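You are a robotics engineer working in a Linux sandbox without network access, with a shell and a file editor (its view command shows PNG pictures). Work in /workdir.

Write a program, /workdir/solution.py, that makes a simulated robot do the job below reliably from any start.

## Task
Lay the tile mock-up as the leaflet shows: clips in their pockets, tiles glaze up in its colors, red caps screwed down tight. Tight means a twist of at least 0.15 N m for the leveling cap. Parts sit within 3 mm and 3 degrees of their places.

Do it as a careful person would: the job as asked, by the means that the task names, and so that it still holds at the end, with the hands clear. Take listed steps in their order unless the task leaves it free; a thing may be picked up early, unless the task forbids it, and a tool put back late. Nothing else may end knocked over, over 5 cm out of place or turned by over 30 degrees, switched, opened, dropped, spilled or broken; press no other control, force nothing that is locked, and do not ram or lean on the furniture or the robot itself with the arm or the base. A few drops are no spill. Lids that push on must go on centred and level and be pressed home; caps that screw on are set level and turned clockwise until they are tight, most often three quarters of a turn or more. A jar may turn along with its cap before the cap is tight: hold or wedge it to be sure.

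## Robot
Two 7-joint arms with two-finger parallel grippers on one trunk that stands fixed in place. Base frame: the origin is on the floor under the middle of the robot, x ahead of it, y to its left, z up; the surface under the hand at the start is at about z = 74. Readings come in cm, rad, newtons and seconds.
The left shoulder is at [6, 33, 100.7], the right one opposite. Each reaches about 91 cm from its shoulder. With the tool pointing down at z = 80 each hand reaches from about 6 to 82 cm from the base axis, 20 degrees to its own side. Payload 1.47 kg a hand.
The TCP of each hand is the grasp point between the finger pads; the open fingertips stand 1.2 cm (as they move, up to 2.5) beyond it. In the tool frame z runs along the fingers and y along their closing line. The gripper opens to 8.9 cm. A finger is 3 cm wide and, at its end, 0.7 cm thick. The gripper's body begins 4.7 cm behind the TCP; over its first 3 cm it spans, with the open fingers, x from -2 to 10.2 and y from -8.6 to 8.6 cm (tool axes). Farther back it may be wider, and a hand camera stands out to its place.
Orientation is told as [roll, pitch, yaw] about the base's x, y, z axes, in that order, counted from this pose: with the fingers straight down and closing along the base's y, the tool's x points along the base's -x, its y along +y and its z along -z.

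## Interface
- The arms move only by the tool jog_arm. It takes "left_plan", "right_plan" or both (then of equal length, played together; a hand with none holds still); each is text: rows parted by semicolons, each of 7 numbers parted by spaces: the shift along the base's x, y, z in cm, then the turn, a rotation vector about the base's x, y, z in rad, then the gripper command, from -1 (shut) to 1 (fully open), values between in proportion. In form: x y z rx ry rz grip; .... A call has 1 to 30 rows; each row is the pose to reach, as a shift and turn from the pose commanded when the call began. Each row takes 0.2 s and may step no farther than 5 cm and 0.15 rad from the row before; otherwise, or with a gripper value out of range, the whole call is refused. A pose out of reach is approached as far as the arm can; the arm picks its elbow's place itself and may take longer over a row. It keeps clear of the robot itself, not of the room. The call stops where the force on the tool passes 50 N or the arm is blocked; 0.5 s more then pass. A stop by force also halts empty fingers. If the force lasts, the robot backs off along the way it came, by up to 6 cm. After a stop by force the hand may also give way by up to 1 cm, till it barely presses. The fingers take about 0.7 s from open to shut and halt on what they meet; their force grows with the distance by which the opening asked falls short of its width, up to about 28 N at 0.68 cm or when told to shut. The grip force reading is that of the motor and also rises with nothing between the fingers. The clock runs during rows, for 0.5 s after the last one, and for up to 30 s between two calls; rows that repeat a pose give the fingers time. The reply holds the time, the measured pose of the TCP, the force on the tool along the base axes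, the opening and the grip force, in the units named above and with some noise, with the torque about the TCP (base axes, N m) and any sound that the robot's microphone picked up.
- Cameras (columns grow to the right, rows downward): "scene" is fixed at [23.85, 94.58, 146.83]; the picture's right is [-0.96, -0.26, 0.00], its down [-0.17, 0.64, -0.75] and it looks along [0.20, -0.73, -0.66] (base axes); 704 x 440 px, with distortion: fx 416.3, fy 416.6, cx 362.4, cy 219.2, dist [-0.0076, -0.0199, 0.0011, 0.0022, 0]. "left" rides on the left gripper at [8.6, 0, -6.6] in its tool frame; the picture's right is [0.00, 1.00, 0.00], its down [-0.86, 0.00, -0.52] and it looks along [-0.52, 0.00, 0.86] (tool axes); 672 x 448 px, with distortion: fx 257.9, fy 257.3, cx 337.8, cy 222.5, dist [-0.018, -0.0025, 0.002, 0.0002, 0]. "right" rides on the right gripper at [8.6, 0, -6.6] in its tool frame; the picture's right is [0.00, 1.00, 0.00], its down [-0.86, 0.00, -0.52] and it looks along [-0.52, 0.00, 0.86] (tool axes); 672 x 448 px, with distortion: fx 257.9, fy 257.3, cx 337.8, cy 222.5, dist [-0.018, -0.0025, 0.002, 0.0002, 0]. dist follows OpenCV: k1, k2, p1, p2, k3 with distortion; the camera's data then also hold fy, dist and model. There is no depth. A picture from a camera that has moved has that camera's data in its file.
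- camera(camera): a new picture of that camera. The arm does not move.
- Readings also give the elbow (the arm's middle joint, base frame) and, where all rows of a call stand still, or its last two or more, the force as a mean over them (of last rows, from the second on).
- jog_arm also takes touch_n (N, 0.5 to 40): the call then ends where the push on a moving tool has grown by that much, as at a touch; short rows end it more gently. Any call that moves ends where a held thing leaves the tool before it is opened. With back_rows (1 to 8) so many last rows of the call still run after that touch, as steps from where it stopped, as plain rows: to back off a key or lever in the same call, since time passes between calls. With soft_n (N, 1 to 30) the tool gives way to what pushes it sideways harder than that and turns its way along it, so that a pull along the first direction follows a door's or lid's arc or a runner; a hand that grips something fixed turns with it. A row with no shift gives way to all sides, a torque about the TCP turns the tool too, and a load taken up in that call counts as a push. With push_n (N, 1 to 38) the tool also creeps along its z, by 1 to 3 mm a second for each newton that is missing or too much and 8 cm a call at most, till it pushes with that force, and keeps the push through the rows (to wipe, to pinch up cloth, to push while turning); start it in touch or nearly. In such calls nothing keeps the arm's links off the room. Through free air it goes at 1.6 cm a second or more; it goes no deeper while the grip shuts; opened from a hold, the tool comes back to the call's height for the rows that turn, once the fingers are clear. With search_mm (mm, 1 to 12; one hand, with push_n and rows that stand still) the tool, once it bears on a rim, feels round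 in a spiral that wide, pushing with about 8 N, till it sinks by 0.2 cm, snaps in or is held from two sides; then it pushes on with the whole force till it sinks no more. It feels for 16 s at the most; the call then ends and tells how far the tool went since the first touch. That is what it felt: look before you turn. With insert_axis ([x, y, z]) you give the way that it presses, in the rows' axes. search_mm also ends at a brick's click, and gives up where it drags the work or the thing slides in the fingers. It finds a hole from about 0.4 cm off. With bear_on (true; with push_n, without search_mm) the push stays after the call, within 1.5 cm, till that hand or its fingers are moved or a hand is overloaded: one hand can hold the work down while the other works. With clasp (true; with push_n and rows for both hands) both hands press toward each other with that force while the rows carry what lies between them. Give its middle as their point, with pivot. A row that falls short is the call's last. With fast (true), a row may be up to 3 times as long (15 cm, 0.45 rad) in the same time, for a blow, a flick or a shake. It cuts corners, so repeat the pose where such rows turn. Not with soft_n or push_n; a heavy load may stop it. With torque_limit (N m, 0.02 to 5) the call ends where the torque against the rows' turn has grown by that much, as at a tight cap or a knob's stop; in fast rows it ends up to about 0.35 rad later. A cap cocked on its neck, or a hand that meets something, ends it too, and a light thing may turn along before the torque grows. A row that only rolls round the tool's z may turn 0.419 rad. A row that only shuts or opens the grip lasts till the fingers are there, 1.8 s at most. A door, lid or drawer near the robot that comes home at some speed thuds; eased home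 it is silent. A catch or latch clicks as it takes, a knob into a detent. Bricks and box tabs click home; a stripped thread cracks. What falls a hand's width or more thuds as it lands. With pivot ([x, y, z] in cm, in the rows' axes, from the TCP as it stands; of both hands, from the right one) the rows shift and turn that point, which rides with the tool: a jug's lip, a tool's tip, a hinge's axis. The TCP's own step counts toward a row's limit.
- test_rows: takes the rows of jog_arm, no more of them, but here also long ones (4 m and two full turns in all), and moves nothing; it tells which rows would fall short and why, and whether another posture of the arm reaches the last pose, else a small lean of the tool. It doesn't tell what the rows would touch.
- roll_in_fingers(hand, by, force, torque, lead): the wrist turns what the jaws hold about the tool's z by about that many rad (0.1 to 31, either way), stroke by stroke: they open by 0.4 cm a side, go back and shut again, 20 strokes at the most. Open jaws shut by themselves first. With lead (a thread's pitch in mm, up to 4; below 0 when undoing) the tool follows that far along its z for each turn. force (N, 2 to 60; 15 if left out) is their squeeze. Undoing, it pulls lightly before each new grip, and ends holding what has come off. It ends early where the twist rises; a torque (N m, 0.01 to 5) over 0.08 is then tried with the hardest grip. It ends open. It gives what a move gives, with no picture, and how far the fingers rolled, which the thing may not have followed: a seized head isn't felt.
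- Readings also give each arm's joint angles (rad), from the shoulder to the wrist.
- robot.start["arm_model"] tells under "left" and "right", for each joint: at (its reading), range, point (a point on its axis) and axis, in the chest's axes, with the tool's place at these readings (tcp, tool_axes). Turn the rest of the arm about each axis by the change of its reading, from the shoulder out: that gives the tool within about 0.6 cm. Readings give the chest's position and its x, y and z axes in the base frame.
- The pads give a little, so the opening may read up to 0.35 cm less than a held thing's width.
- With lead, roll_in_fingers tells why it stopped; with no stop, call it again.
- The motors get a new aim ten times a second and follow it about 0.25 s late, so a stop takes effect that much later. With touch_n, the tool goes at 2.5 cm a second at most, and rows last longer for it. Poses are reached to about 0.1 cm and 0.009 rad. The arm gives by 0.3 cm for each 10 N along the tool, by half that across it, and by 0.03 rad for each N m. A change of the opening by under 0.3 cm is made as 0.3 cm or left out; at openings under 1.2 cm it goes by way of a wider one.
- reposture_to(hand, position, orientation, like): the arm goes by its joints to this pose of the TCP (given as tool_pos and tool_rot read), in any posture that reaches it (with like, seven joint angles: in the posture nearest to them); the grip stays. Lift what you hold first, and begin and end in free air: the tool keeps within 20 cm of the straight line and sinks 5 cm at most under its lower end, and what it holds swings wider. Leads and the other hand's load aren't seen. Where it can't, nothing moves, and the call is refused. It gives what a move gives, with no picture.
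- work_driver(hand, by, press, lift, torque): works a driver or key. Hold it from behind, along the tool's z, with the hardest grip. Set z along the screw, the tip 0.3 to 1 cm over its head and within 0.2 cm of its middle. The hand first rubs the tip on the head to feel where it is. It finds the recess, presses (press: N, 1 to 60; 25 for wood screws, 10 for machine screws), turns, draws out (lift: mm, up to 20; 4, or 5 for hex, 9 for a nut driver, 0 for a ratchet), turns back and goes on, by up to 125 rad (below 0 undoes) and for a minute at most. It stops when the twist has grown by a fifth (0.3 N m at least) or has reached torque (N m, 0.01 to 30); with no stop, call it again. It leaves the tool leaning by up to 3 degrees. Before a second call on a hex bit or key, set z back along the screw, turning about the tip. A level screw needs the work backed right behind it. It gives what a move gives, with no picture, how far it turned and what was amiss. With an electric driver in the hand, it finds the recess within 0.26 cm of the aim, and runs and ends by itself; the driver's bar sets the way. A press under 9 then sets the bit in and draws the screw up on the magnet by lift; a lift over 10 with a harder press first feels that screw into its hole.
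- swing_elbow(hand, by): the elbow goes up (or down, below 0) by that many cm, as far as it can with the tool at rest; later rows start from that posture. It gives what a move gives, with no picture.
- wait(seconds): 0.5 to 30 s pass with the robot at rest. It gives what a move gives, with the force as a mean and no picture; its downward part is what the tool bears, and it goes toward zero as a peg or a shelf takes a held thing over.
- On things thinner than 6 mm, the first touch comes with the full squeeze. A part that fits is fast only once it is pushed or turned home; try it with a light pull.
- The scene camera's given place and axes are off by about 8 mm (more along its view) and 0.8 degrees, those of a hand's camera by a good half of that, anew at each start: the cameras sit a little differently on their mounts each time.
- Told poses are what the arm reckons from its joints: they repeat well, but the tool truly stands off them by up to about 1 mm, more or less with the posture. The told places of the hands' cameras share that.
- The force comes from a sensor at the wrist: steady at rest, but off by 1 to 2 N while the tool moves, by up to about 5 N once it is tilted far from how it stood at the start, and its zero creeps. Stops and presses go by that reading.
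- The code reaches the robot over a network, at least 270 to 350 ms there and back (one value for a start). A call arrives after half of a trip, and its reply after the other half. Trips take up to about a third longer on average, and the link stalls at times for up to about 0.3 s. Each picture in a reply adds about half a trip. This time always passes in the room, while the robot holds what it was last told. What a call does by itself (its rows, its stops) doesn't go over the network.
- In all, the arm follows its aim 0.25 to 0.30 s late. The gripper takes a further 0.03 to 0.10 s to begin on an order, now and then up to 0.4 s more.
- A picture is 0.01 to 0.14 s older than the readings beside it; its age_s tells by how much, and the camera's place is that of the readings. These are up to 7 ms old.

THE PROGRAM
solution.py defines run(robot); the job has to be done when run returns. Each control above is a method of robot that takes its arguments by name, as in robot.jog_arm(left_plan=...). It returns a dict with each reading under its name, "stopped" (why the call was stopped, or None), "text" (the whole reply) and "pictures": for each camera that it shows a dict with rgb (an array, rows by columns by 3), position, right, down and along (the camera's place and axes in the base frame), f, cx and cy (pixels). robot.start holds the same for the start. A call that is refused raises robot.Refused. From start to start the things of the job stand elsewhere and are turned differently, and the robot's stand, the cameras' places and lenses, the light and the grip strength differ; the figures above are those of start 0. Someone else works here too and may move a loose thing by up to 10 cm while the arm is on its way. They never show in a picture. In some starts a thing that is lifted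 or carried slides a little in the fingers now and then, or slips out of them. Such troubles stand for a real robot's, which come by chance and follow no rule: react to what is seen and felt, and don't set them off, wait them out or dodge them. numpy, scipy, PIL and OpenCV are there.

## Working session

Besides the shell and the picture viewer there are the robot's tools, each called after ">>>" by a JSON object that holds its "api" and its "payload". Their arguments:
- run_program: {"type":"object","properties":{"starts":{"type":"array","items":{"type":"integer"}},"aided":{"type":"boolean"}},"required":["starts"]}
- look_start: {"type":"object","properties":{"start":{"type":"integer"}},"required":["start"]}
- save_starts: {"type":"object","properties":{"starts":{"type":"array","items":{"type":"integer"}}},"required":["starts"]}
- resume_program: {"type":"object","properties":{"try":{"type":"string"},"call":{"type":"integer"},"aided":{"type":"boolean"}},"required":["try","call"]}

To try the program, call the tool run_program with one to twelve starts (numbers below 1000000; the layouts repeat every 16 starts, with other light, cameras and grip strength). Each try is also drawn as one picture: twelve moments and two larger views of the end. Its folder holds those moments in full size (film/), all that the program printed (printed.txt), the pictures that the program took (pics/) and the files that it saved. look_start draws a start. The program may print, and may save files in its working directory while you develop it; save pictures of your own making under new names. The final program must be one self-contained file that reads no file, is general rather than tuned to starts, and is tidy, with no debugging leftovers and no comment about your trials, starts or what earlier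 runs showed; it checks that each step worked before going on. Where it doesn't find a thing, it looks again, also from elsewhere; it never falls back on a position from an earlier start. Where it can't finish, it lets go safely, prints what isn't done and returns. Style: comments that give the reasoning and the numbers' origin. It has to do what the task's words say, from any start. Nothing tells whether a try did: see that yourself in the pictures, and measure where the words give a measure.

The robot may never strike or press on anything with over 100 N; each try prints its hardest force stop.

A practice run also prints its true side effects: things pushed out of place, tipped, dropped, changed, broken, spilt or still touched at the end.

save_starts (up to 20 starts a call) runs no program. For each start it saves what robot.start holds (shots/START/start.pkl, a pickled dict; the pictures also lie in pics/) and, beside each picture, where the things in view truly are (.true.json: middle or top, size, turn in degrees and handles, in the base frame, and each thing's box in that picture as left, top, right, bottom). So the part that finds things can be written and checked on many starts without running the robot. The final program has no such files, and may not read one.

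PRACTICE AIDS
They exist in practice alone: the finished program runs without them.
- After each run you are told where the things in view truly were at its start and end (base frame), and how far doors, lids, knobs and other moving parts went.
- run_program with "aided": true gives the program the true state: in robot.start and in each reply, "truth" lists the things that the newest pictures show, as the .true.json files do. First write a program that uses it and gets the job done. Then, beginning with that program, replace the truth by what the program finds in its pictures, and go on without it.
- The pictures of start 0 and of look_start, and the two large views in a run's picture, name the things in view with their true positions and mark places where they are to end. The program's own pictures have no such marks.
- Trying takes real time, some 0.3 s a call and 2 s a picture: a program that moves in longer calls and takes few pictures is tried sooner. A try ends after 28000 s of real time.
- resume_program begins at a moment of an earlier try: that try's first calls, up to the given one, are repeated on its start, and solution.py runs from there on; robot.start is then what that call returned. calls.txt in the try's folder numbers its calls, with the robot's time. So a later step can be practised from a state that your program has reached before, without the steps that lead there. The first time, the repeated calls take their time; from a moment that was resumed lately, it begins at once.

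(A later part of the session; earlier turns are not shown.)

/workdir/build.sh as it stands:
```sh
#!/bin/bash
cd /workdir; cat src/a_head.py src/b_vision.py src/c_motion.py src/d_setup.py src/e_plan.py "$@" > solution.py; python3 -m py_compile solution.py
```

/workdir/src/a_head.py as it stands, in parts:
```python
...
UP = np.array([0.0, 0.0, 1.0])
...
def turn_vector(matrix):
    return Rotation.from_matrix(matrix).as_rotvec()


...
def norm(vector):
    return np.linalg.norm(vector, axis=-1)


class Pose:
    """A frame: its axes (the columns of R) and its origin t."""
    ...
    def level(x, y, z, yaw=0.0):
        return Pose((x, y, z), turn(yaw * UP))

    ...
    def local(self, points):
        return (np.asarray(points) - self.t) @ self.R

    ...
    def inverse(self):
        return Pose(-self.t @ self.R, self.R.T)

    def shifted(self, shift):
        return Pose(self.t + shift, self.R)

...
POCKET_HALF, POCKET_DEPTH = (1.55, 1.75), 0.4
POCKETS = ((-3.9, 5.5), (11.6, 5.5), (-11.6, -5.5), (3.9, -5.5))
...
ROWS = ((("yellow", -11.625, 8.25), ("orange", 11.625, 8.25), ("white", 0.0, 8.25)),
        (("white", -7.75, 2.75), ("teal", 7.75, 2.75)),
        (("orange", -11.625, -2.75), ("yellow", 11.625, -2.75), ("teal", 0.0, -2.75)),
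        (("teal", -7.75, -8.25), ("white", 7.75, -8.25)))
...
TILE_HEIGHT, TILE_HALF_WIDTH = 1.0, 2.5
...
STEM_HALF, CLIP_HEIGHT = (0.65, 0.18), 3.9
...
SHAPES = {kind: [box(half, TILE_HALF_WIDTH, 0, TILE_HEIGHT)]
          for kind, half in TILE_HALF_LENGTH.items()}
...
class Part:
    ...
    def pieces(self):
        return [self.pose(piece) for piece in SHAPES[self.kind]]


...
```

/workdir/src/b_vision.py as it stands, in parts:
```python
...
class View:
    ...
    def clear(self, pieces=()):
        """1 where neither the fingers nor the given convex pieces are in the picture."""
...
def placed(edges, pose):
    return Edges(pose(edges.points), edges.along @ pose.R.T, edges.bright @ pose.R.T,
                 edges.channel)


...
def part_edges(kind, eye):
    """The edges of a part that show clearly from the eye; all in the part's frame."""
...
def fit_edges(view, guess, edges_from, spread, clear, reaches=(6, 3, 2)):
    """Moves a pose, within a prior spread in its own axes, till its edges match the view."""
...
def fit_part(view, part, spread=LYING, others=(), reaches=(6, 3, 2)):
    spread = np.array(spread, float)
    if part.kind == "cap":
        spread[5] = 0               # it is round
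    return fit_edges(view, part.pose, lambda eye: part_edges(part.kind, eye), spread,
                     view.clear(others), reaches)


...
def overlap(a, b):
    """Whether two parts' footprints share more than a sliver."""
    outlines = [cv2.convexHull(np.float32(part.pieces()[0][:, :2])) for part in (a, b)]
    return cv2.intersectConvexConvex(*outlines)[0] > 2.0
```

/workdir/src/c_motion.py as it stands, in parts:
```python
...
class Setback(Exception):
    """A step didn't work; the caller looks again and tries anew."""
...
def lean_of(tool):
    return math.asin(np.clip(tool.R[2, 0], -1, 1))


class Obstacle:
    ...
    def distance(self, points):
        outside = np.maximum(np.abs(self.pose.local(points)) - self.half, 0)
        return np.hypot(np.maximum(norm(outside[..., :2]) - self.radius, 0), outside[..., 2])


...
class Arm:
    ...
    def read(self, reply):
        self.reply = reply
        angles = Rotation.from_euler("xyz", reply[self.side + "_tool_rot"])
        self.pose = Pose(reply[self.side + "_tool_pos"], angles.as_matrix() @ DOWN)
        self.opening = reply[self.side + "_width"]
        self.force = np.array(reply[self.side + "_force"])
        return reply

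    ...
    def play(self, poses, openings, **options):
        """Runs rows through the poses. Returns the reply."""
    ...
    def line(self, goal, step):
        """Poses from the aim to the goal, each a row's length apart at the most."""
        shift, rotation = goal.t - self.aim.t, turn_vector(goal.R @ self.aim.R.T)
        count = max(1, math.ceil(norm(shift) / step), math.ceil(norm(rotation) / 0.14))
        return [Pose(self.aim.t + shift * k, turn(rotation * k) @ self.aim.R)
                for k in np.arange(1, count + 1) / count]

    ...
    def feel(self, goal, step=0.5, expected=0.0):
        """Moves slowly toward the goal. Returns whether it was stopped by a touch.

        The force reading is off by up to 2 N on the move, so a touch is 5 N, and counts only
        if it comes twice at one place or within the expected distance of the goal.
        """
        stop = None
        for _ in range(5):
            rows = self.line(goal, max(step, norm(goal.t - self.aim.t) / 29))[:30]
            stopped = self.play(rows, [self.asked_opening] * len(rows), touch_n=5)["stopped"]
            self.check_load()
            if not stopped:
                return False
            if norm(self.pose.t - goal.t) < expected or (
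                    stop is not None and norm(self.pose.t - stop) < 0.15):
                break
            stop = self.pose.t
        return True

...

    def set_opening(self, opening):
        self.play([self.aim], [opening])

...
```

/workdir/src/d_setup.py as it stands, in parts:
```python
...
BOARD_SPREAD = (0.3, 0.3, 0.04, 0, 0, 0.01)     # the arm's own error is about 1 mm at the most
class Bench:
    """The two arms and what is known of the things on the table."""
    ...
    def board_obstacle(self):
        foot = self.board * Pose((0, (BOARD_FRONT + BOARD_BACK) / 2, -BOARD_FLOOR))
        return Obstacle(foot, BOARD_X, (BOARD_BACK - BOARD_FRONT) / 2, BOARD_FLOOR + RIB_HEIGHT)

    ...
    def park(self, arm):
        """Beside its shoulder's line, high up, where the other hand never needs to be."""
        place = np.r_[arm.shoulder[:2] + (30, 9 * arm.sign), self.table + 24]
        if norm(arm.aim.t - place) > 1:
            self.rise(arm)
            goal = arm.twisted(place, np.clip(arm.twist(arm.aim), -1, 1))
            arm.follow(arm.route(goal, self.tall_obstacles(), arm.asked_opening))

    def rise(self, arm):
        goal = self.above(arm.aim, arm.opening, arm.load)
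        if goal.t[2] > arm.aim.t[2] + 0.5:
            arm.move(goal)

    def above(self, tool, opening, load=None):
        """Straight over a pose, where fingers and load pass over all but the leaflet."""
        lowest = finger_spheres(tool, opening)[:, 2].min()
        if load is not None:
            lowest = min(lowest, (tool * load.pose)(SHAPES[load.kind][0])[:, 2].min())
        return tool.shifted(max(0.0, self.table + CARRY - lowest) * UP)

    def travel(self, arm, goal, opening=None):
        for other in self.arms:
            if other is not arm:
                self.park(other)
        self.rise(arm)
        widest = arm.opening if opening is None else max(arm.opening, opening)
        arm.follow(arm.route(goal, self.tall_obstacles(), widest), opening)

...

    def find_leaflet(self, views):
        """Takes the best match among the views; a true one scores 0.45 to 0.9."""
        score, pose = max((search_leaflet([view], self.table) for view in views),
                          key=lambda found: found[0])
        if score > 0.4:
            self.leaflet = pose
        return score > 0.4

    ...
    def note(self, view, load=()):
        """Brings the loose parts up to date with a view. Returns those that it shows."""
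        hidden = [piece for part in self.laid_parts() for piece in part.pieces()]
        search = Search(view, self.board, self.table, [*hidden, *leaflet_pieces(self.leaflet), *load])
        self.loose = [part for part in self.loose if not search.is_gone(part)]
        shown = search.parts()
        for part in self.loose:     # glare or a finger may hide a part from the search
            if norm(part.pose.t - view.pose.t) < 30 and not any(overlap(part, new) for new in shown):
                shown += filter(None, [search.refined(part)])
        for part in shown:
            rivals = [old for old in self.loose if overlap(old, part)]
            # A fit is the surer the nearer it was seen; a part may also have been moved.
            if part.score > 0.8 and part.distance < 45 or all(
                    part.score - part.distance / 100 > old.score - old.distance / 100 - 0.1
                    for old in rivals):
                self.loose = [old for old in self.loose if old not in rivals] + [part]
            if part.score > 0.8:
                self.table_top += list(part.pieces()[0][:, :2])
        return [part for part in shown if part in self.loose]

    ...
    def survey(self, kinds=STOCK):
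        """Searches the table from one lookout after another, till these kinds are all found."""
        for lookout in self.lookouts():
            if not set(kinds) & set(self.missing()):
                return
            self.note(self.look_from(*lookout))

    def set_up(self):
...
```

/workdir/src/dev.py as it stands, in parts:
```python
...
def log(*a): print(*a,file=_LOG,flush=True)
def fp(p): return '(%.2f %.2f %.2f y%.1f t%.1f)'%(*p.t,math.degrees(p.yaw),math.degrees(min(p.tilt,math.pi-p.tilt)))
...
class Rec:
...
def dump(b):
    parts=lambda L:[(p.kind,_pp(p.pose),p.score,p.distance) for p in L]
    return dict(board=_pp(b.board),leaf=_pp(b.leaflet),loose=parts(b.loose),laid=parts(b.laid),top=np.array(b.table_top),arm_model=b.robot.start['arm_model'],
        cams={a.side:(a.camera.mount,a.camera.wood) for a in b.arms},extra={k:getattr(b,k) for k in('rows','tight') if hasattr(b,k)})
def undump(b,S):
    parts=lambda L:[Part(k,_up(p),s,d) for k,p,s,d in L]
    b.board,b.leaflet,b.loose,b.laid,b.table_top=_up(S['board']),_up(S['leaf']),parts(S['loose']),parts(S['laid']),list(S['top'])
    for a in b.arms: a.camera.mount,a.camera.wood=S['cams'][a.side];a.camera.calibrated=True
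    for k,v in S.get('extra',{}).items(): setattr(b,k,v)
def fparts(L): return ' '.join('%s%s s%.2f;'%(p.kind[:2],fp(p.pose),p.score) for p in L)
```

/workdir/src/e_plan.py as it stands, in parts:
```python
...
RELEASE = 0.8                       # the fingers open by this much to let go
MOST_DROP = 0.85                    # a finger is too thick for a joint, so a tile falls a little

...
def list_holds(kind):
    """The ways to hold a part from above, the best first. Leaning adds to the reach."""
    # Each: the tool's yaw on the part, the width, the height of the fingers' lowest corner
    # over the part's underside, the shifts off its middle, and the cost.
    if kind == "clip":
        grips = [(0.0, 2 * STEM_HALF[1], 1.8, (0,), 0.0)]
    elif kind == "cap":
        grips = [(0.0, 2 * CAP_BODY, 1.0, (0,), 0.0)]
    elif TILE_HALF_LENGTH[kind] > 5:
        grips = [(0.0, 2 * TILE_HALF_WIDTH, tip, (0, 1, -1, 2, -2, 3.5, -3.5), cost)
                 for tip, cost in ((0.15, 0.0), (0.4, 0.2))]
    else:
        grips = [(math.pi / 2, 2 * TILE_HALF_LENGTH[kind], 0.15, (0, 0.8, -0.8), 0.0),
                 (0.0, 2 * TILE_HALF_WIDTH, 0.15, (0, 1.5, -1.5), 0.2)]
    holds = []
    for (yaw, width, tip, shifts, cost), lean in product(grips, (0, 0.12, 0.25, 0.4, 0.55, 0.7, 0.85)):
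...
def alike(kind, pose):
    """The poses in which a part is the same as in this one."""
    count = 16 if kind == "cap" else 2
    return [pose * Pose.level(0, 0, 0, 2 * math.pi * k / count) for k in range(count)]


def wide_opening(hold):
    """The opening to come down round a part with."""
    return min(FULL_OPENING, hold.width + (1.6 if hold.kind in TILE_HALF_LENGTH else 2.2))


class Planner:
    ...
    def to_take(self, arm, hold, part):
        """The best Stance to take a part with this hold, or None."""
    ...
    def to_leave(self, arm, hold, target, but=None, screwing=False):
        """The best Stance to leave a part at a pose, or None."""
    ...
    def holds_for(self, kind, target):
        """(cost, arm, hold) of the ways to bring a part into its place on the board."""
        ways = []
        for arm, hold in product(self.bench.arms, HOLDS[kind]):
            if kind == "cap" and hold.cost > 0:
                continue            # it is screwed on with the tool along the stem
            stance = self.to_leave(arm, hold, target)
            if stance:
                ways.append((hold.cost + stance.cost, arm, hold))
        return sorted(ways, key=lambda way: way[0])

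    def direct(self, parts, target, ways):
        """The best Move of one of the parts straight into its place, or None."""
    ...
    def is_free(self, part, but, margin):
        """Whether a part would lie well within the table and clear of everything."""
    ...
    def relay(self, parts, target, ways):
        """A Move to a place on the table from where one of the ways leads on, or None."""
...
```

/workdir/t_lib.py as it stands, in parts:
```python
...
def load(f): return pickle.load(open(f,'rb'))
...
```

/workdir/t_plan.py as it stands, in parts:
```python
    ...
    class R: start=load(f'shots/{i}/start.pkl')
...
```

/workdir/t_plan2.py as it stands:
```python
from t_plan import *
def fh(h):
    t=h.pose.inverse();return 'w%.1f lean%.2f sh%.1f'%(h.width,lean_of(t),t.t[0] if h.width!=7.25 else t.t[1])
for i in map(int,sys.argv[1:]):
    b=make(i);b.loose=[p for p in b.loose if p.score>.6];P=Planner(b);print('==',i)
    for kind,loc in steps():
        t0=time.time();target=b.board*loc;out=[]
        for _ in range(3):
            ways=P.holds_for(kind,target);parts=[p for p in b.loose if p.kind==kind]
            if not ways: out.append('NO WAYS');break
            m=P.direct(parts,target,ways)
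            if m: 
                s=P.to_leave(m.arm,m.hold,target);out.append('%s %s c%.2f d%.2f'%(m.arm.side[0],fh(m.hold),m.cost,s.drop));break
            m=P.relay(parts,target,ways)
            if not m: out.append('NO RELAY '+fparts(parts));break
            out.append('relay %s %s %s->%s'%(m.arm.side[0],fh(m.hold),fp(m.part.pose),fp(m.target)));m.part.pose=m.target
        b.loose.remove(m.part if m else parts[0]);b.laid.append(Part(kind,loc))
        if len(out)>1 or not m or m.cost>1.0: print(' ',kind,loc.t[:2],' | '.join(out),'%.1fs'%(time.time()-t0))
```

```bash
cd /workdir && cat > src/f_job.py <<'E'
# --------------------------------------------------------------------------------------
# Handling one part
# --------------------------------------------------------------------------------------

THREAD_START = 1.86                 # a cap slides down its stem till it is this high over the floor
TWIST = 0.25                        # N m: well over the 0.15 asked, and the pads still hold


def apart(kind, a, b):
    """How far the corners of a part at one pose are from where they'd be at the other."""
    corners = SHAPES[kind][0]
    return min(norm(a(corners) - pose(corners)).max() for pose in alike(kind, b))


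def fit_load(arm, view):
    """Fits the held part, which can slide along the pads and turn between them."""
    kind, pose = arm.load.kind, arm.load.pose
    return fit_edges(view, arm.pose, lambda eye: placed(part_edges(kind, pose.local(eye)), pose),
                     np.array([0.5, 0.05, 0.5, 0.01, 0.15, 0.01]), view.clear(), (12, 6, 3, 2))


class Handler:
    def __init__(self, bench):
        self.bench, self.planner = bench, Planner(bench)

    # ---- taking and putting down ----

    def hover(self, arm, part, stance_for, opening):
        """Looks at a loose part from over its stance, till it lies where it is expected.

        Returns the part as seen from there and the stance for it.
        """
        bench = self.bench
        settled = False
        for _ in range(4):
            stance = stance_for(part)
            if stance is None:
                break
            if settled:
                return part, stance
            bench.travel(arm, bench.above(stance.tool, opening), opening)
            shown = [new for new in bench.note(arm.view()) if new.kind == part.kind]
            seen = min(shown, key=lambda new: norm(new.pose.t - part.pose.t), default=None)
            if seen is None or not overlap(seen, part):
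                bench.loose = [other for other in bench.loose if other is not part]
                raise Setback(f"the {part.kind} isn't where it was")
            settled, part = apart(part.kind, seen.pose, part.pose) < 0.8, seen
        raise Setback(f"the {arm.side} hand can't get at the {part.kind}")

    def take(self, arm, hold, part):
        part, stance = self.hover(arm, part, lambda part: self.planner.to_take(arm, hold, part),
                                  wide_opening(hold))
        if arm.feel(stance.tool):
            raise Setback(f"the fingers met something beside the {part.kind}")
        arm.set_opening(0)
        if not max(0.15, hold.width - 0.45) < arm.opening < hold.width + 0.25:
            arm.set_opening(wide_opening(hold))
            raise Setback(f"the {part.kind} isn't squarely between the fingers")
        # The fingers have pushed the part to their middle and turned it square to them.
        closing = arm.pose.R[:, 1]
        place = part.pose.t - closing * ((part.pose.t - arm.pose.t) @ closing)
        yaw = arm.pose.yaw + (stance.tool * hold.pose).yaw - stance.tool.yaw
        arm.load = hold._replace(pose=arm.pose.inverse() * Pose.level(*place, yaw))
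        self.bench.loose.remove(part)
        self.study_load(arm, arm.view())
        self.bench.rise(arm)

    def study_load(self, arm, view):
        return fit_load(arm, view)

    def let_go(self, arm):
        arm.set_opening(arm.load.width + RELEASE)
        arm.load = None
        self.bench.rise(arm)

    def put_down(self, arm, pose):
        """Sets the load on the table at a pose, after a look whether it is still free."""
        bench, kind = self.bench, arm.load.kind
        stance = self.planner.to_leave(arm, arm.load, pose)
        if stance is None:
            raise Setback(f"the {kind} can't be put down there")
        bench.travel(arm, bench.above(stance.tool, arm.opening, arm.load))
        view = arm.view()
        self.study_load(arm, view)
        bench.note(view, arm.load_pieces())
        if not self.planner.is_free(Part(kind, pose), None, 1.0):
            raise Setback(f"the place for the {kind} isn't free")
        arm.feel(stance.tool.shifted(-0.1 * UP), expected=0.4)
        rest = arm.pose * arm.load.pose
        if rest.t[2] > bench.table + 0.6:
            raise Setback(f"the {kind} met something on its way down")
        bench.loose.append(Part(kind, Pose.level(*rest.t[:2], bench.table, rest.yaw), 0.9, 20))
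        self.let_go(arm)

    # ---- setting a part into its place ----

    def aim_at(self, arm, place):
        """Carries the load over a place on the board and looks. Returns the Stance for it."""
        bench = self.bench
        board, settled = bench.board, False
        for _ in range(4):
            stance = self.planner.to_leave(arm, arm.load, board * place,
                                           screwing=arm.load.kind == "cap")
            if stance is None:
                break
            if settled:
                return stance
            bench.travel(arm, bench.above(stance.tool, arm.opening, arm.load))
            view = arm.view()
            self.study_load(arm, view)
            before, board = board, bench.refit_board(view, arm.load_pieces())
            settled = norm(board(place.t) - before(place.t)) < 0.6
        raise Setback(f"the {arm.side} hand can't bring the {arm.load.kind} to its place")

    def load_offset(self, arm, place):
        """Where the load is, seen from its place, after a new look at both."""
        view = arm.view()
        self.study_load(arm, view)
        board = self.bench.refit_board(view, arm.load_pieces())
        return (board * place).local((arm.pose * arm.load.pose).t)

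    def set_clip(self, arm, place):
        tool = self.aim_at(arm, place).tool
        arm.move(tool.shifted((arm.aim.t[2] - tool.t[2]) * UP))
        arm.feel(tool.shifted(-0.3 * UP), expected=0.5)
        offset = self.load_offset(arm, place)
        if norm(offset[:2]) > 0.4 or offset[2] > 1.2:
            raise Setback("the clip missed its pocket")
        if offset[2] > POCKET_DEPTH / 2:
            # The pocket leaves 0.5 mm a side. A clip that is in would drag the board round.
            arm.play([arm.aim] * 5, [0] * 5, push_n=10, search_mm=3, insert_axis=[0, 0, -1])
            if self.load_offset(arm, place)[2] > POCKET_DEPTH / 2:
                raise Setback("the clip doesn't sink into its pocket")
        self.let_go(arm)

    def set_tile(self, arm, place):
        _, tool, drop = self.aim_at(arm, place)
        # The stems leave 0.7 mm beside a tile, so it passes them 3 mm farther off.
        away = self.bench.board.R[:, 1] * np.sign(abs(place.t[1]) - 5.5) * np.sign(place.t[1])
        arm.move(tool.shifted(0.3 * away + (arm.aim.t[2] - tool.t[2]) * UP))
        if (arm.feel(tool.shifted(0.3 * away + 1.3 * UP))
                or arm.feel(tool.shifted(0.05 * away + max(drop, 0.1) * UP), 0.3)):
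            raise Setback("the tile met something on its way down")
        if norm(self.load_offset(arm, place)[:2]) > 0.25:
            raise Setback("the tile isn't over its cell")
        self.let_go(arm)

    def set_cap(self, arm, place):
        tool = self.aim_at(arm, place).tool
        start = THREAD_START - place.t[2]
        arm.move(tool.shifted((arm.aim.t[2] - tool.t[2]) * UP))
        arm.feel(tool.shifted((start - 0.4) * UP), 0.3, expected=0.6)
        offset = self.load_offset(arm, place)
        if norm(offset[:2]) > 0.5:
            raise Setback("the cap missed its stem")
        if offset[2] > start + 0.4:
            arm.play([arm.aim] * 5, [0] * 5, push_n=8, search_mm=3, insert_axis=[0, 0, -1])
            if self.load_offset(arm, place)[2] > start + 0.4:
                raise Setback("the cap doesn't go onto its stem")
        # A quarter turn under a light push starts the thread before the fingers let go.
        stem = Pose((arm.pose * arm.load.pose).t)
        rows = [stem * Pose.level(0, 0, 0, -0.133 * k) * stem.inverse() * arm.aim
                for k in range(1, 13)]
        arm.play(rows, [0] * len(rows), push_n=4)
        arm.load = None
        for _ in range(3):
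            reply = arm.read(arm.robot.roll_in_fingers(hand=arm.side, by=20, force=15, torque=TWIST,
                                                       lead=2.5))
            arm.aim, arm.asked_opening = arm.pose, arm.opening
            if reply["stopped"]:
                break
        self.bench.rise(arm)

    def inspect(self, arm, part):
        """Where a part that should be in its place lies, in the board's frame."""
        bench, view = self.bench, arm.view()
        board = bench.refit_board(view)
        fit = fit_part(view, Part(part.kind, board * part.pose), (0.3, 0.3, 0.3, 0.1, 0.1, 0.1))
        flat = fit_part(view, Part(part.kind, board * part.pose))
        return board, fit, flat


# --------------------------------------------------------------------------------------
# The job
# --------------------------------------------------------------------------------------

def steps():
    """The parts in the leaflet's order, each with its pose in the board's frame."""
    return ([Part("clip", Pose((x, y, -POCKET_DEPTH))) for x, y in POCKETS]
            + [Part(kind, Pose((x, y, 0))) for row in ROWS for kind, x, y in row]
            + [Part("cap", Pose((x, y, TILE_HEIGHT))) for x, y in POCKETS])


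class Job:
    def __init__(self, robot):
        self.bench = Bench(robot)
        self.handler = Handler(self.bench)
        self.planner = self.handler.planner

    def fetch(self, step):
        """Gets a part for the step into a hand that reaches its place. Returns that arm."""
        bench, planner = self.bench, self.planner
        for _ in range(4):
            parts = [part for part in bench.loose if part.kind == step.kind]
            if not parts:
                bench.survey([step.kind])
                continue
            target = bench.board * step.pose
            ways = planner.holds_for(step.kind, target)
            move = planner.direct(parts, target, ways) or planner.relay(parts, target, ways)
            if move is None:
                break
            self.handler.take(move.arm, move.hold, move.part)
            if move.target is target:
                return move.arm
            self.handler.put_down(move.arm, move.target)
        raise Setback(f"no {step.kind} is to be had")

    def lay(self, step):
        arm = self.fetch(step)
        handler = self.handler
        {"clip": handler.set_clip, "cap": handler.set_cap}.get(step.kind, handler.set_tile)(arm, step.pose)
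        self.bench.laid.append(step)
        handler.inspect(arm, step)
E
python3 - <<'E'
s=open('/workdir/src/c_motion.py').read()
s=s.replace('''    def set_opening(self, opening):''','''    def load_pieces(self):
        return Part(self.load.kind, self.pose * self.load.pose).pieces() if self.load else []

    def set_opening(self, opening):''')
s=s.replace('''            rows = self.line(goal, max(step, norm(goal.t - self.aim.t) / 29))[:30]
''','''            rows = self.line(goal, max(step, norm(goal.t - self.aim.t) / 29))[:30]
''')
open('/workdir/src/c_motion.py','w').write(s)
s=open('/workdir/src/d_setup.py').read()
s=s.replace('''    def find_leaflet(self, views):''','''    def refit_board(self, view, load=()):
        """The board's pose as this view has it, which takes up the arm's own error there."""
        fit = fit_board(view, self.board, BOARD_SPREAD, self.laid, load)
        if fit.share < 0.6 or fit.count < 40:
            raise Setback("the board isn't where it was")
        self.board = Pose.level(*fit.pose.t[:2], self.board.t[2], fit.pose.yaw)
        return fit.pose

    def find_leaflet(self, views):''')
s=s.replace('''        shown = search.parts()
''','''        board = self.board_obstacle()
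        shown = [part for part in search.parts() if board.distance(part.pose.t) > 0]
''')
open('/workdir/src/d_setup.py','w').write(s)
s=open('/workdir/src/e_plan.py').read()
s=s.replace('''            stance = self.to_leave(arm, hold, target)
''','''            stance = self.to_leave(arm, hold, target, screwing=kind == "cap")
''')
s=s.replace('''        grips = [(0.0, 2 * STEM_HALF[1], 1.8, (0,), 0.0)]
''','''        grips = [(0.0, 2 * STEM_HALF[1], 1.8, (0,), 0.0)]
        grips += [(yaw, 2 * STEM_HALF[0], 1.8, (0,), ROUGH) for yaw in (1.3, math.pi / 2, 1.84)]
''')
s=s.replace('''MOST_DROP = 0.85 ''','''ROUGH = 2.0                         # the cost of a hold that only serves to bring a part nearer
MOST_DROP = 0.85 ''')
s=s.replace('''            if kind == "cap" and hold.cost > 0:
                continue            # it is screwed on with the tool along the stem
''','''            # A cap is screwed on with the tool along its stem.
            if hold.cost > {"cap": 0, "clip": ROUGH - 0.1}.get(kind, math.inf):
                continue
''')
open('/workdir/src/e_plan.py','w').write(s)
E
cat > src/x_job.py <<'E'

def _wrap(cls,name,after=None,before=None):
    f=getattr(cls,name)
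    def g(*a,**k):
        if before: before(*a,**k)
        r=f(*a,**k)
        if after: after(r,*a,**k)
        return r
    setattr(cls,name,g)
def _rel(a,b):
    d=a.inverse()*b;return '%s r%s'%(d.t.round(2),np.degrees(turn_vector(d.R)).round(1))
def _fh(h):
    t=h.pose.inverse();return '%s w%.1f lean%.2f c%.2f'%(h.kind,h.width,lean_of(t),h.cost)
_fb=fit_board
def fit_board(view,guess,spread,laid=(),others=(),reaches=(6,3,2)):
    f=_fb(view,guess,spread,laid,others,reaches)
    if spread is BOARD_SPREAD: log('   board',fp(f.pose),_rel(guess,f.pose),'sh%.2f n%d'%(f.share,f.count),f.spread[:2].round(3))
    return f
_fl=fit_load
def fit_load(arm,view,*a,**k):
    f=_fl(arm,view,*a,**k);log('   load',arm.load.kind,_rel(arm.pose,f.pose),'mid',(arm.pose.local(f.pose(arm.load.pose.t))-arm.load.pose.t).round(2),'sh%.2f n%d'%(f.share,f.count),f.spread[[0,2,4]].round(2));return f
_wrap(Handler,'take',before=lambda s,arm,hold,part:log('TAKE',arm.side,_fh(hold),fp(part.pose)))
_wrap(Handler,'hover',after=lambda r,*a:log('   seen',fparts([r[0]])))
_wrap(Handler,'put_down',before=lambda s,arm,pose:log('PUT',fp(pose)))
_wrap(Handler,'load_offset',after=lambda r,*a:log('   offset',r.round(2)))
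_wrap(Handler,'inspect',after=lambda r,s,arm,part:log('INSPECT',part.kind,_rel(r[0]*part.pose,r[1].pose),'sh%.2f'%r[1].share,'flat',_rel(r[0]*part.pose,r[2].pose),'sh%.2f n%d'%(r[2].share,r[2].count)))
def run(robot):
    resumed='arm_model' not in robot.start
    if resumed: robot.start=dict(robot.start,arm_model=STATE['arm_model'])
    robot=Rec(robot);job=Job(robot);b=job.bench
    try:
        if resumed: undump(b,STATE)
        else: b.set_up()
        for step in steps()[len(b.laid):]:
            log('STEP',len(b.laid),step.kind,step.pose.t,'call',robot.n,'cpu %.0f'%_time.process_time());_pk.dump(dump(b),open('state%d.pkl'%len(b.laid),'wb'))
            job.lay(step)
        for a in b.arms: b.park(a)
        print('DONE')
    except Exception as e: log(_tb.format_exc());print('FAILED at',len(b.laid),e)
E
./build.sh src/f_job.py src/dev.py src/x_job.py; python3 t_plan2.py 1 4 9 | grep clip
```

```text
  clip [ 3.9 -5.5] relay r w1.3 lean0.55 sh0.0 (86.65 -19.06 74.00 y103.6 t0.0)->(67.18 -6.69 74.00 y-0.0 t0.0) | r w0.4 lean0.00 sh0.0 c0.40 d0.00 0.1s
  clip [ 3.9 -5.5] relay r w1.3 lean0.12 sh0.1 (74.93 -13.61 74.03 y114.5 t0.0)->(67.74 -11.01 74.03 y30.0 t0.0) | r w0.4 lean0.12 sh0.2 c0.65 d0.00 0.1s
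  clip [ 3.9 -5.5] relay r w1.3 lean0.55 sh0.3 (86.85 -36.10 73.97 y124.8 t0.0)->(64.14 -29.05 73.97 y120.0 t0.0) | r w0.4 lean0.00 sh0.0 c0.44 d0.00 0.1s
```

>>> {"api": "run_program", "payload": {"starts": [0,2,5,7]}}

```text
start 0: the program ran to its end; ended at 265 s after 125 calls; force stops 0; side effects: none; picture: runs/017_start0/film.png
truly, at the start (base frame, cm): mock-up board middle [44.7, 6.7, 74.9], turned -89.0 degrees; half tile middle [51.2, -47.1, 74.5], turned 1.0 degrees; wall tile middle [62.9, 49.0, 74.5], turned -100.0 degrees; half tile middle [28.9, -16.6, 74.5], turned -144.0 degrees; wall tile middle [54.2, 29.5, 74.5], turned -5.0 degrees; wall tile middle [48.3, 41.2, 74.5], turned -3.0 degrees; half tile middle [65.0, -24.1, 74.5], turned -54.0 degrees; wall tile middle [33.1, 28.9, 74.5], turned 3.0 degrees; half tile middle [65.2, -34.2, 74.5], turned -161.0 degrees; wall tile middle [30.6, 42.0, 74.5], turned -178.0 degrees; wall tile middle [40.3, 57.2, 74.5], turned 92.0 degrees; leveling clip middle [42.0, -19.0, 75.9], turned 171.0 degrees; leveling clip middle [36.2, -24.8, 75.9], turned 99.0 degrees; leveling clip middle [39.1, -42.5, 75.9], turned -143.0 degrees; leveling clip middle [46.9, -30.1, 75.9], turned -48.0 degrees; leveling cap middle [27.0, -6.6, 75.3], turned 161.0 degrees
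truly, at the end (base frame, cm): mock-up board middle [44.7, 6.7, 74.9], turned -89.0 degrees; half tile middle [51.2, -47.1, 74.5], turned 1.0 degrees; wall tile middle [62.9, 49.0, 74.5], turned -100.0 degrees; half tile middle [28.9, -16.6, 74.5], turned -144.0 degrees; wall tile middle [54.2, 29.5, 74.5], turned -5.0 degrees; wall tile middle [48.3, 41.2, 74.5], turned -3.0 degrees; half tile middle [65.0, -24.1, 74.5], turned -54.0 degrees; wall tile middle [33.1, 28.9, 74.5], turned 3.0 degrees; half tile middle [65.2, -34.2, 74.5], turned -161.0 degrees; wall tile middle [30.6, 42.0, 74.5], turned -178.0 degrees; wall tile middle [40.3, 57.2, 74.5], turned 92.0 degrees; leveling clip middle [50.7, 10.7, 76.9], turned -89.0 degrees; leveling clip middle [50.9, -4.9, 76.9], turned 91.0 degrees; leveling clip middle [39.6, 18.2, 76.9], turned -89.0 degrees; leveling cap middle [27.0, -6.6, 75.3], turned 161.0 degrees; leveling cap middle [29.7, -34.5, 75.3], turned -105.0 degrees
FAILED at 4 the yellow isn't where it was

start 2: the program ran to its end; ended at 255 s after 120 calls; force stops 0; side effects: none; picture: runs/017_start2/film.png
truly, at the start (base frame, cm): mock-up board middle [51.2, 8.6, 74.9], turned -92.0 degrees; half tile middle [58.6, -29.5, 74.5], turned 90.0 degrees; wall tile middle [52.6, 47.4, 74.5], turned -82.0 degrees; half tile middle [38.3, -42.3, 74.5], turned -166.0 degrees; wall tile middle [60.4, 33.0, 74.5], turned 0.0 degrees; wall tile middle [39.5, 42.8, 74.5], turned 2.0 degrees; half tile middle [54.1, -42.3, 74.5], turned -5.0 degrees; wall tile middle [42.2, 33.7, 74.5], turned 14.0 degrees; half tile middle [72.6, -18.4, 74.5], turned 156.0 degrees; wall tile middle [67.7, 44.2, 74.5], turned -176.0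 degrees; wall tile middle [40.5, 55.6, 74.5], turned -77.0 degrees; leveling clip middle [47.0, -18.8, 75.9], turned 149.0 degrees; leveling clip middle [57.0, -17.9, 75.9], turned 123.0 degrees; leveling clip middle [32.6, -15.1, 75.9], turned -160.0 degrees; leveling clip middle [69.4, -43.0, 75.9], turned 16.0 degrees; leveling cap middle [32.9, -6.8, 75.3], turned 26.0 degrees
truly, at the end (base frame, cm): mock-up board middle [51.2, 8.6, 74.9], turned -92.0 degrees; half tile middle [58.6, -29.5, 74.5], turned 90.0 degrees; wall tile middle [52.6, 47.4, 74.5], turned -82.0 degrees; half tile middle [38.3, -42.3, 74.5], turned -166.0 degrees; wall tile middle [60.4, 33.0, 74.5], turned 0.0 degrees; half tile middle [54.1, -42.3, 74.5], turned -5.0 degrees; wall tile middle [42.2, 33.7, 74.5], turned 14.0 degrees; half tile middle [72.6, -18.4, 74.5], turned 156.0 degrees; wall tile middle [67.7, 44.2, 74.5], turned -176.0 degrees; wall tile middle [40.5, 55.6, 74.5], turned -77.0 degrees; leveling clip middle [57.0, -3.1, 76.9], turned 88.0 degrees; leveling clip middle [57.0, -17.9, 75.9], turned 123.0 degrees; leveling clip middle [57.4, 12.4, 76.9], turned -92.0 degrees; leveling clip middle [46.5, 20.4, 76.9], turned 88.0 degrees; leveling cap middle [32.9, -6.8, 75.3], turned 26.0 degrees; leveling cap middle [42.7, -26.7, 75.3], turned -123.0 degrees
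FAILED at 3 the clip isn't where it was

start 5: the program ran to its end; ended at 121 s after 53 calls; force stops 0; side effects: tm clip2 is still touched; picture: runs/017_start5/film.png
truly, at the start (base frame, cm): mock-up board middle [52.4, 10.0, 74.9], turned -90.0 degrees; half tile middle [74.9, -43.9, 74.5], turned 153.0 degrees; wall tile middle [66.1, 60.1, 74.5], turned 86.0 degrees; half tile middle [60.2, -12.8, 74.5], turned 62.0 degrees; wall tile middle [62.4, 33.2, 74.5], turned 5.0 degrees; wall tile middle [50.7, 44.0, 74.5], turned -5.0 degrees; half tile middle [54.0, -22.3, 74.5], turned 6.0 degrees; wall tile middle [42.5, 34.7, 74.5], turned -5.0 degrees; half tile middle [86.9, -27.4, 74.5], turned -64.0 degrees; wall tile middle [74.8, 44.6, 74.5], turned 174.0 degrees; wall tile middle [42.6, 58.0, 74.5], turned -83.0 degrees; leveling clip middle [55.2, -36.7, 75.9], turned 27.0 degrees; leveling clip middle [44.7, -27.7, 75.9], turned -14.0 degrees; leveling clip middle [41.1, -38.2, 75.9], turned 172.0 degrees; leveling clip middle [66.7, -20.8, 75.9], turned 174.0 degrees; leveling cap middle [38.9, -12.9, 75.3], turned 24.0 degrees
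truly, at the end (base frame, cm): mock-up board middle [52.3, 9.8, 74.9], turned -90.0 degrees; wall tile middle [66.1, 60.1, 74.5], turned 86.0 degrees; wall tile middle [62.4, 33.2, 74.5], turned 5.0 degrees; wall tile middle [50.7, 44.0, 74.5], turned -5.0 degrees; wall tile middle [42.5, 34.7, 74.5], turned -5.0 degrees; wall tile middle [74.8, 44.6, 74.5], turned 174.0 degrees; wall tile middle [42.6, 58.0, 74.5], turned -83.0 degrees; leveling clip middle [58.3, 13.7, 77.0], turned -90.0 degrees; leveling cap middle [38.9, -12.9, 75.3], turned 24.0 degrees; tile mock-up leaflet middle [89.3, 3.8, 87.3], turned -94.0 degrees
FAILED at 0 the clip doesn't sink into its pocket

start 7: the program ran to its end; ended at 161 s after 71 calls; force stops 0; side effects: none; picture: runs/017_start7/film.png
truly, at the start (base frame, cm): mock-up board middle [42.4, 0.0, 74.9], turned -90.0 degrees; half tile middle [70.7, -22.8, 74.5], turned 87.0 degrees; wall tile middle [54.2, 46.7, 74.5], turned 129.0 degrees; half tile middle [41.0, -24.1, 74.5], turned -82.0 degrees; wall tile middle [53.9, 25.7, 74.5], turned 1.0 degrees; wall tile middle [33.9, 32.9, 74.5], turned 1.0 degrees; half tile middle [60.1, -29.1, 74.5], turned 174.0 degrees; wall tile middle [33.0, 23.2, 74.5], turned 0.0 degrees; half tile middle [61.9, 10.8, 74.5], turned 167.0 degrees; wall tile middle [57.6, 34.4, 74.5], turned 0.0 degrees; wall tile middle [29.2, 46.5, 74.5], turned -94.0 degrees; leveling clip middle [41.8, -49.1, 75.9], turned 114.0 degrees; leveling clip middle [30.5, -35.7, 75.9], turned 2.0 degrees; leveling clip middle [52.5, -21.2, 75.9], turned 61.0 degrees; leveling clip middle [46.6, -42.4, 75.9], turned 27.0 degrees; leveling cap middle [25.1, -16.9, 75.3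], turned 170.0 degrees
truly, at the end (base frame, cm): mock-up board middle [42.4, 0.0, 74.9], turned -90.0 degrees; half tile middle [70.7, -22.8, 74.5], turned 87.0 degrees; wall tile middle [54.2, 46.7, 74.5], turned 129.0 degrees; half tile middle [41.0, -24.1, 74.5], turned -82.0 degrees; wall tile middle [53.9, 25.7, 74.5], turned 1.0 degrees; wall tile middle [33.9, 32.9, 74.5], turned 1.0 degrees; half tile middle [60.1, -29.1, 74.5], turned 174.0 degrees; wall tile middle [33.0, 23.2, 74.5], turned 0.0 degrees; half tile middle [61.9, 10.8, 74.5], turned 167.0 degrees; wall tile middle [57.6, 34.4, 74.5], turned 0.0 degrees; wall tile middle [29.2, 46.5, 74.5], turned -94.0 degrees; leveling clip middle [41.8, -49.1, 75.9], turned 114.0 degrees; leveling clip middle [35.8, -24.7, 74.9], turned 144.0 degrees; leveling clip middle [52.5, -21.2, 75.9], turned 61.0 degrees; leveling clip middle [46.6, -42.4, 75.9], turned 27.0 degrees; leveling cap middle [25.1, -16.9, 75.3], turned 170.0 degrees
FAILED at 0 the clip slipped out of the right hand
```

```bash
cd /workdir && cat > show.sh <<'E'
#!/bin/bash
# show.sh run [from-pattern] : compact log
sed -n "/${2:-STEP}/,\$p" runs/$1/log.txt | sed -E 's/ M \[[^]]*\]//; s/ el [0-9]+ q7 [-0-9.]+//; s/jog_ //; s/\{.touch_n.: 5\}/T/' | grep -v '^\s*[\^~]*\s*$' | cut -c1-${W:-170}
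E
chmod +x show.sh; ./show.sh 017_start0 | grep -v camera | tail -75; ./show.sh 017_start7 | head -30
```

```text
  #85 192s l  [36.14, -24.77, 84.19] [-0.002, -0.003, 1.721] F [-0.5, 0.0, 0.6] w 0.31  
  #86 195s l  [50.77, -4.85, 84.16] [-0.003, -0.005, 1.585] F [0.1, 0.4, 0.1] w 0.31  
   load clip [-0.    0.02 -0.11] r[-0.2 -0.1  0. ] mid [-0.    0.03 -0.11] sh0.59 n10 [0.5  0.11 0.12]
   board (45.34 6.66 75.41 y-89.2 t0.0) [-0.01  0.14  0.04] r[0. 0. 0.] sh0.89 n230 [0.018 0.012]
  #88 197s l  [50.92, -4.8, 84.16] [-0.002, -0.004, 1.583] F [0.0, 0.3, 0.2] w 0.31  
  #89 200s l T [50.91, -4.88, 79.18] [-0.002, -0.004, 1.583] F [0.2, 0.3, 0.7] w 0.31 STOP 
   load clip [ 0.   -0.01 -0.05] r[ 0.1 -0.8  0. ] mid [-0.06 -0.02 -0.05] sh1.00 n17 [0.5  0.08 0.1 ]
   board (45.35 6.69 75.39 y-89.3 t0.0) [-0.03  0.01  0.03] r[ 0.   0.  -0.1] sh0.94 n187 [0.021 0.015]
   offset [ 0.03 -0.07 -0.03]
  #91 202s l  [50.91, -4.88, 79.18] [-0.002, -0.004, 1.583] F [-0.1, 0.1, 0.4] w 1.21  
  #92 204s l  [50.92, -4.82, 82.42] [-0.003, -0.004, 1.583] F [-0.1, 0.4, 0.1] w 1.21  
   board (45.35 6.67 75.38 y-89.2 t0.0) [ 0.02 -0.    0.02] r[0.  0.  0.1] sh0.83 n217 [0.019 0.012]
INSPECT clip [ 0.06 -0.06  0.03] r[-0.3 -0.5 -0. ] sh1.00 flat [ 0.04 -0.06  0.  ] r[ 0.   0.  -0.1] sh1.00 n35
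STEP 2 clip [-11.6  -5.5  -0.4] call 93 cpu 20
TAKE right clip w0.4 lean0.00 c0.00 (38.92 -42.63 73.96 y37.2 t0.0)
  #94 208s l  [35.94, 42.1, 97.97] [-0.003, 0.002, 2.58] F [-0.4, 0.5, 0.3] w 1.21  
  #95 210s r  [38.87, -42.63, 82.53] [0.005, -0.002, -2.489] F [0.2, 0.3, 0.2] w 2.61  
   seen cl(38.99 -42.55 73.96 y36.8 t0.0) s0.87;
  #97 214s r T [38.91, -42.62, 78.31] [0.003, -0.004, -2.499] F [-0.1, 0.2, 0.3] w 2.61  
  #98 216s r  [38.9, -42.61, 78.31] [0.003, -0.004, -2.499] F [-0.2, 0.2, 0.5] w 0.31  
   load clip [ 0.    0.02 -0.11] r[-0.2 -0.9 -0.1] mid [-0.07  0.04 -0.1 ] sh1.00 n20 [0.5  0.08 0.09]
  #100 218s r  [38.93, -42.56, 84.33] [0.003, -0.004, -2.499] F [0.2, 0.1, 0.1] w 0.31  
  #101 222s r  [39.62, 18.11, 84.29] [0.011, -0.005, -1.555] F [0.0, 0.2, 0.4] w 0.31  
   load clip [-0.01 -0.05 -0.13] r[ 0.5 -0.7 -0.1] mid [-0.06 -0.09 -0.13] sh0.75 n15 [0.5 0.1 0.1]
   board (45.20 6.63 75.38 y-89.3 t0.0) [ 0.05 -0.15  0.01] r[ 0.   0.  -0.1] sh0.96 n257 [0.019 0.009]
  #103 224s r  [39.45, 18.05, 84.31] [0.011, -0.005, -1.555] F [0.0, 0.1, 0.1] w 0.31  
  #104 227s r T [39.5, 18.03, 79.3] [0.011, -0.005, -1.555] F [0.2, 0.3, 0.7] w 0.31 STOP 
   load clip [ 0.   -0.02 -0.08] r[ 0.2 -0.8 -0. ] mid [-0.06 -0.03 -0.08] sh1.00 n21 [0.5  0.07 0.09]
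   board (45.19 6.66 75.38 y-89.4 t0.0) [-0.04 -0.01  0.02] r[ 0.  0. -0.] sh0.93 n171 [0.024 0.012]
   offset [ 0.07 -0.01 -0.03]
  #106 230s r  [39.4, 18.0, 79.3] [0.011, -0.005, -1.555] F [0.0, 0.1, 0.3] w 1.21  
  #107 231s r  [39.48, 18.07, 82.47] [0.011, -0.005, -1.555] F [0.0, 0.0, 0.1] w 1.21  
   board (45.20 6.61 75.38 y-89.3 t0.0) [0.05 0.01 0.01] r[0.  0.  0.1] sh0.92 n258 [0.021 0.008]
INSPECT clip [-0.05 -0.06  0.02] r[-0.   0.5  0.1] sh1.00 flat [-0.04 -0.06  0.  ] r[0.  0.  0.1] sh1.00 n34
STEP 3 clip [ 3.9 -5.5 -0.4] call 108 cpu 21
TAKE right clip w0.4 lean0.00 c0.00 (46.94 -30.10 73.96 y132.0 t0.0)
  #109 237s r  [46.85, -30.15, 82.42] [-0.005, -0.002, 2.302] F [0.0, 0.1, 0.2] w 2.61  
   seen cl(46.81 -30.17 73.96 y131.9 t0.0) s0.89;
  #111 240s r T [46.72, -30.23, 78.14] [-0.004, -0.002, 2.304] F [-0.1, 0.1, 0.4] w 2.61  
  #112 242s r  [46.73, -30.23, 78.17] [-0.004, -0.002, 2.295] F [-0.1, 0.2, 0.6] w 0.31  
   load clip [ 0.    0.05 -0.07] r[-0.4 -0.6  0. ] mid [-0.04  0.08 -0.07] sh1.00 n18 [0.5  0.09 0.1 ]
  #114 244s r  [46.71, -30.18, 84.08] [-0.004, 0.0, 2.295] F [0.1, 0.0, 0.2] w 0.31  
  #115 248s r  [39.74, 2.67, 84.16] [-0.003, -0.005, -1.559] F [0.2, 0.3, 0.1] w 0.31  
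   load clip [-0.01 -0.07 -0.07] r[ 0.6 -0.9 -0.1] mid [-0.07 -0.11 -0.07] sh0.79 n15 [0.5 0.1 0.1]
   board (45.24 6.61 75.39 y-89.3 t0.0) [0.01 0.03 0.03] r[0. 0. 0.] sh0.93 n322 [0.007 0.004]
  #117 250s r  [39.8, 2.61, 84.15] [-0.003, -0.003, -1.56] F [0.0, 0.0, 0.1] w 0.31  
  #118 254s r T [39.79, 2.64, 79.16] [-0.003, -0.003, -1.56] F [0.2, 0.2, 0.8] w 0.31 STOP 
   load clip [ 0.   -0.01 -0.07] r[ 0.1 -0.7 -0. ] mid [-0.05 -0.02 -0.07] sh1.00 n19 [0.5  0.08 0.1 ]
   board (45.24 6.62 75.41 y-89.3 t0.0) [-0.02  0.01  0.05] r[ 0.  0. -0.] sh0.91 n244 [0.01  0.004]
   offset [ 0.01 -0.02 -0.06]
  #120 256s r  [39.78, 2.64, 79.16] [-0.003, -0.005, -1.56] F [0.1, 0.1, 0.4] w 1.21  
  #121 257s r  [39.73, 2.61, 82.42] [-0.003, -0.003, -1.56] F [0.0, 0.1, 0.2] w 1.21  
   board (45.25 6.61 75.39 y-89.2 t0.0) [0.01 0.01 0.02] r[0. 0. 0.] sh0.91 n305 [0.01  0.004]
INSPECT clip [ 0.02 -0.04 -0.02] r[ 1.3  0.3 -0.6] sh1.00 flat [-0.   -0.04  0.  ] r[ 0.   0.  -0.9] sh1.00 n34
STEP 4 yellow [-11.625   8.25    0.   ] call 122 cpu 22
TAKE right yellow w7.2 lean0.00 c0.00 (65.13 -34.22 73.96 y18.4 t0.0)
  #123 263s r  [63.94, -32.44, 81.21] [-0.007, -0.005, 2.016] F [0.0, 0.3, 0.2] w 8.89  
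  #124 264s r  [65.11, -34.27, 81.13] [-0.004, -0.002, 1.895] F [0.1, 0.1, 0.3] w 8.89  
Traceback (most recent call last):
  File "solution.py", line 1775, in run
    job.lay(step)
  File "solution.py", line 1705, in lay
    arm = self.fetch(step)
  File "solution.py", line 1698, in fetch
    self.handler.take(move.arm, move.hold, move.part)
  File "solution.py", line 1745, in g
    r=f(*a,**k)
  File "solution.py", line 1536, in take
    part, stance = self.hover(arm, part, lambda part: self.planner.to_take(arm, hold, part),
  File "solution.py", line 1745, in g
    r=f(*a,**k)
  File "solution.py", line 1531, in hover
    raise Setback(f"the {part.kind} isn't where it was")
<run_path>.Setback: the yellow isn't where it was
STEP 0 clip [-3.9  5.5 -0.4] call 63 cpu 20
TAKE right clip w0.4 lean0.00 c0.00 (30.56 -35.57 73.97 y-179.2 t0.0)
  #64 149s l  [36.03, 42.08, 97.98] [0.0, 0.002, 2.628] F [0.0, 0.1, -0.1] w 8.88  
  #65 151s r  [30.6, -35.51, 82.42] [0.003, 0.0, -3.124] F [-0.5, 0.0, 0.1] w 2.55  
  #66 camera right 
   seen cl(30.37 -35.74 73.97 y1.8 t0.0) s0.77;
  #67 155s r T [30.39, -35.66, 78.24] [0.003, 0.002, -3.111] F [-0.4, 0.2, 0.1] w 2.55  
  #68 156s r  [30.4, -35.67, 78.26] [0.003, 0.002, -3.111] F [-0.5, 0.2, 0.5] w 0.33  
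  #69 camera right 
   load clip [-0.    0.03 -0.06] r[-0.2 -1.   0. ] mid [-0.07  0.04 -0.07] sh1.00 n17 [0.5  0.09 0.11]
  #70 158s r  [30.36, -35.65, 84.28] [0.003, 0.002, -3.111] F [-0.1, 0.1, 0.0] w 0.33  
  #71 160s r  [37.02, -21.14, 84.27] [0.005, 0.005, -2.375] F [0.1, -0.5, -0.1] w 0.0 STOP {'stopped in row 7 (right hand)': 'the held thing left the tool; the commanded 
Traceback (most recent call last):
  File "solution.py", line 1775, in run
    job.lay(step)
  File "solution.py", line 1707, in lay
    {"clip": handler.set_clip, "cap": handler.set_cap}.get(step.kind, handler.set_tile)(arm, step.pose)
  File "solution.py", line 1608, in set_clip
    tool = self.aim_at(arm, place).tool
  File "solution.py", line 1593, in aim_at
    bench.travel(arm, bench.above(stance.tool, arm.opening, arm.load))
  File "solution.py", line 1129, in travel
    arm.follow(arm.route(goal, self.tall_obstacles(), widest), opening)
  File "solution.py", line 984, in follow
    self.check_load()
  File "solution.py", line 1018, in check_load
    raise Setback(f"the {self.load.kind} slipped out of the {self.side} hand")
<run_path>.Setback: the clip slipped out of the right hand
```

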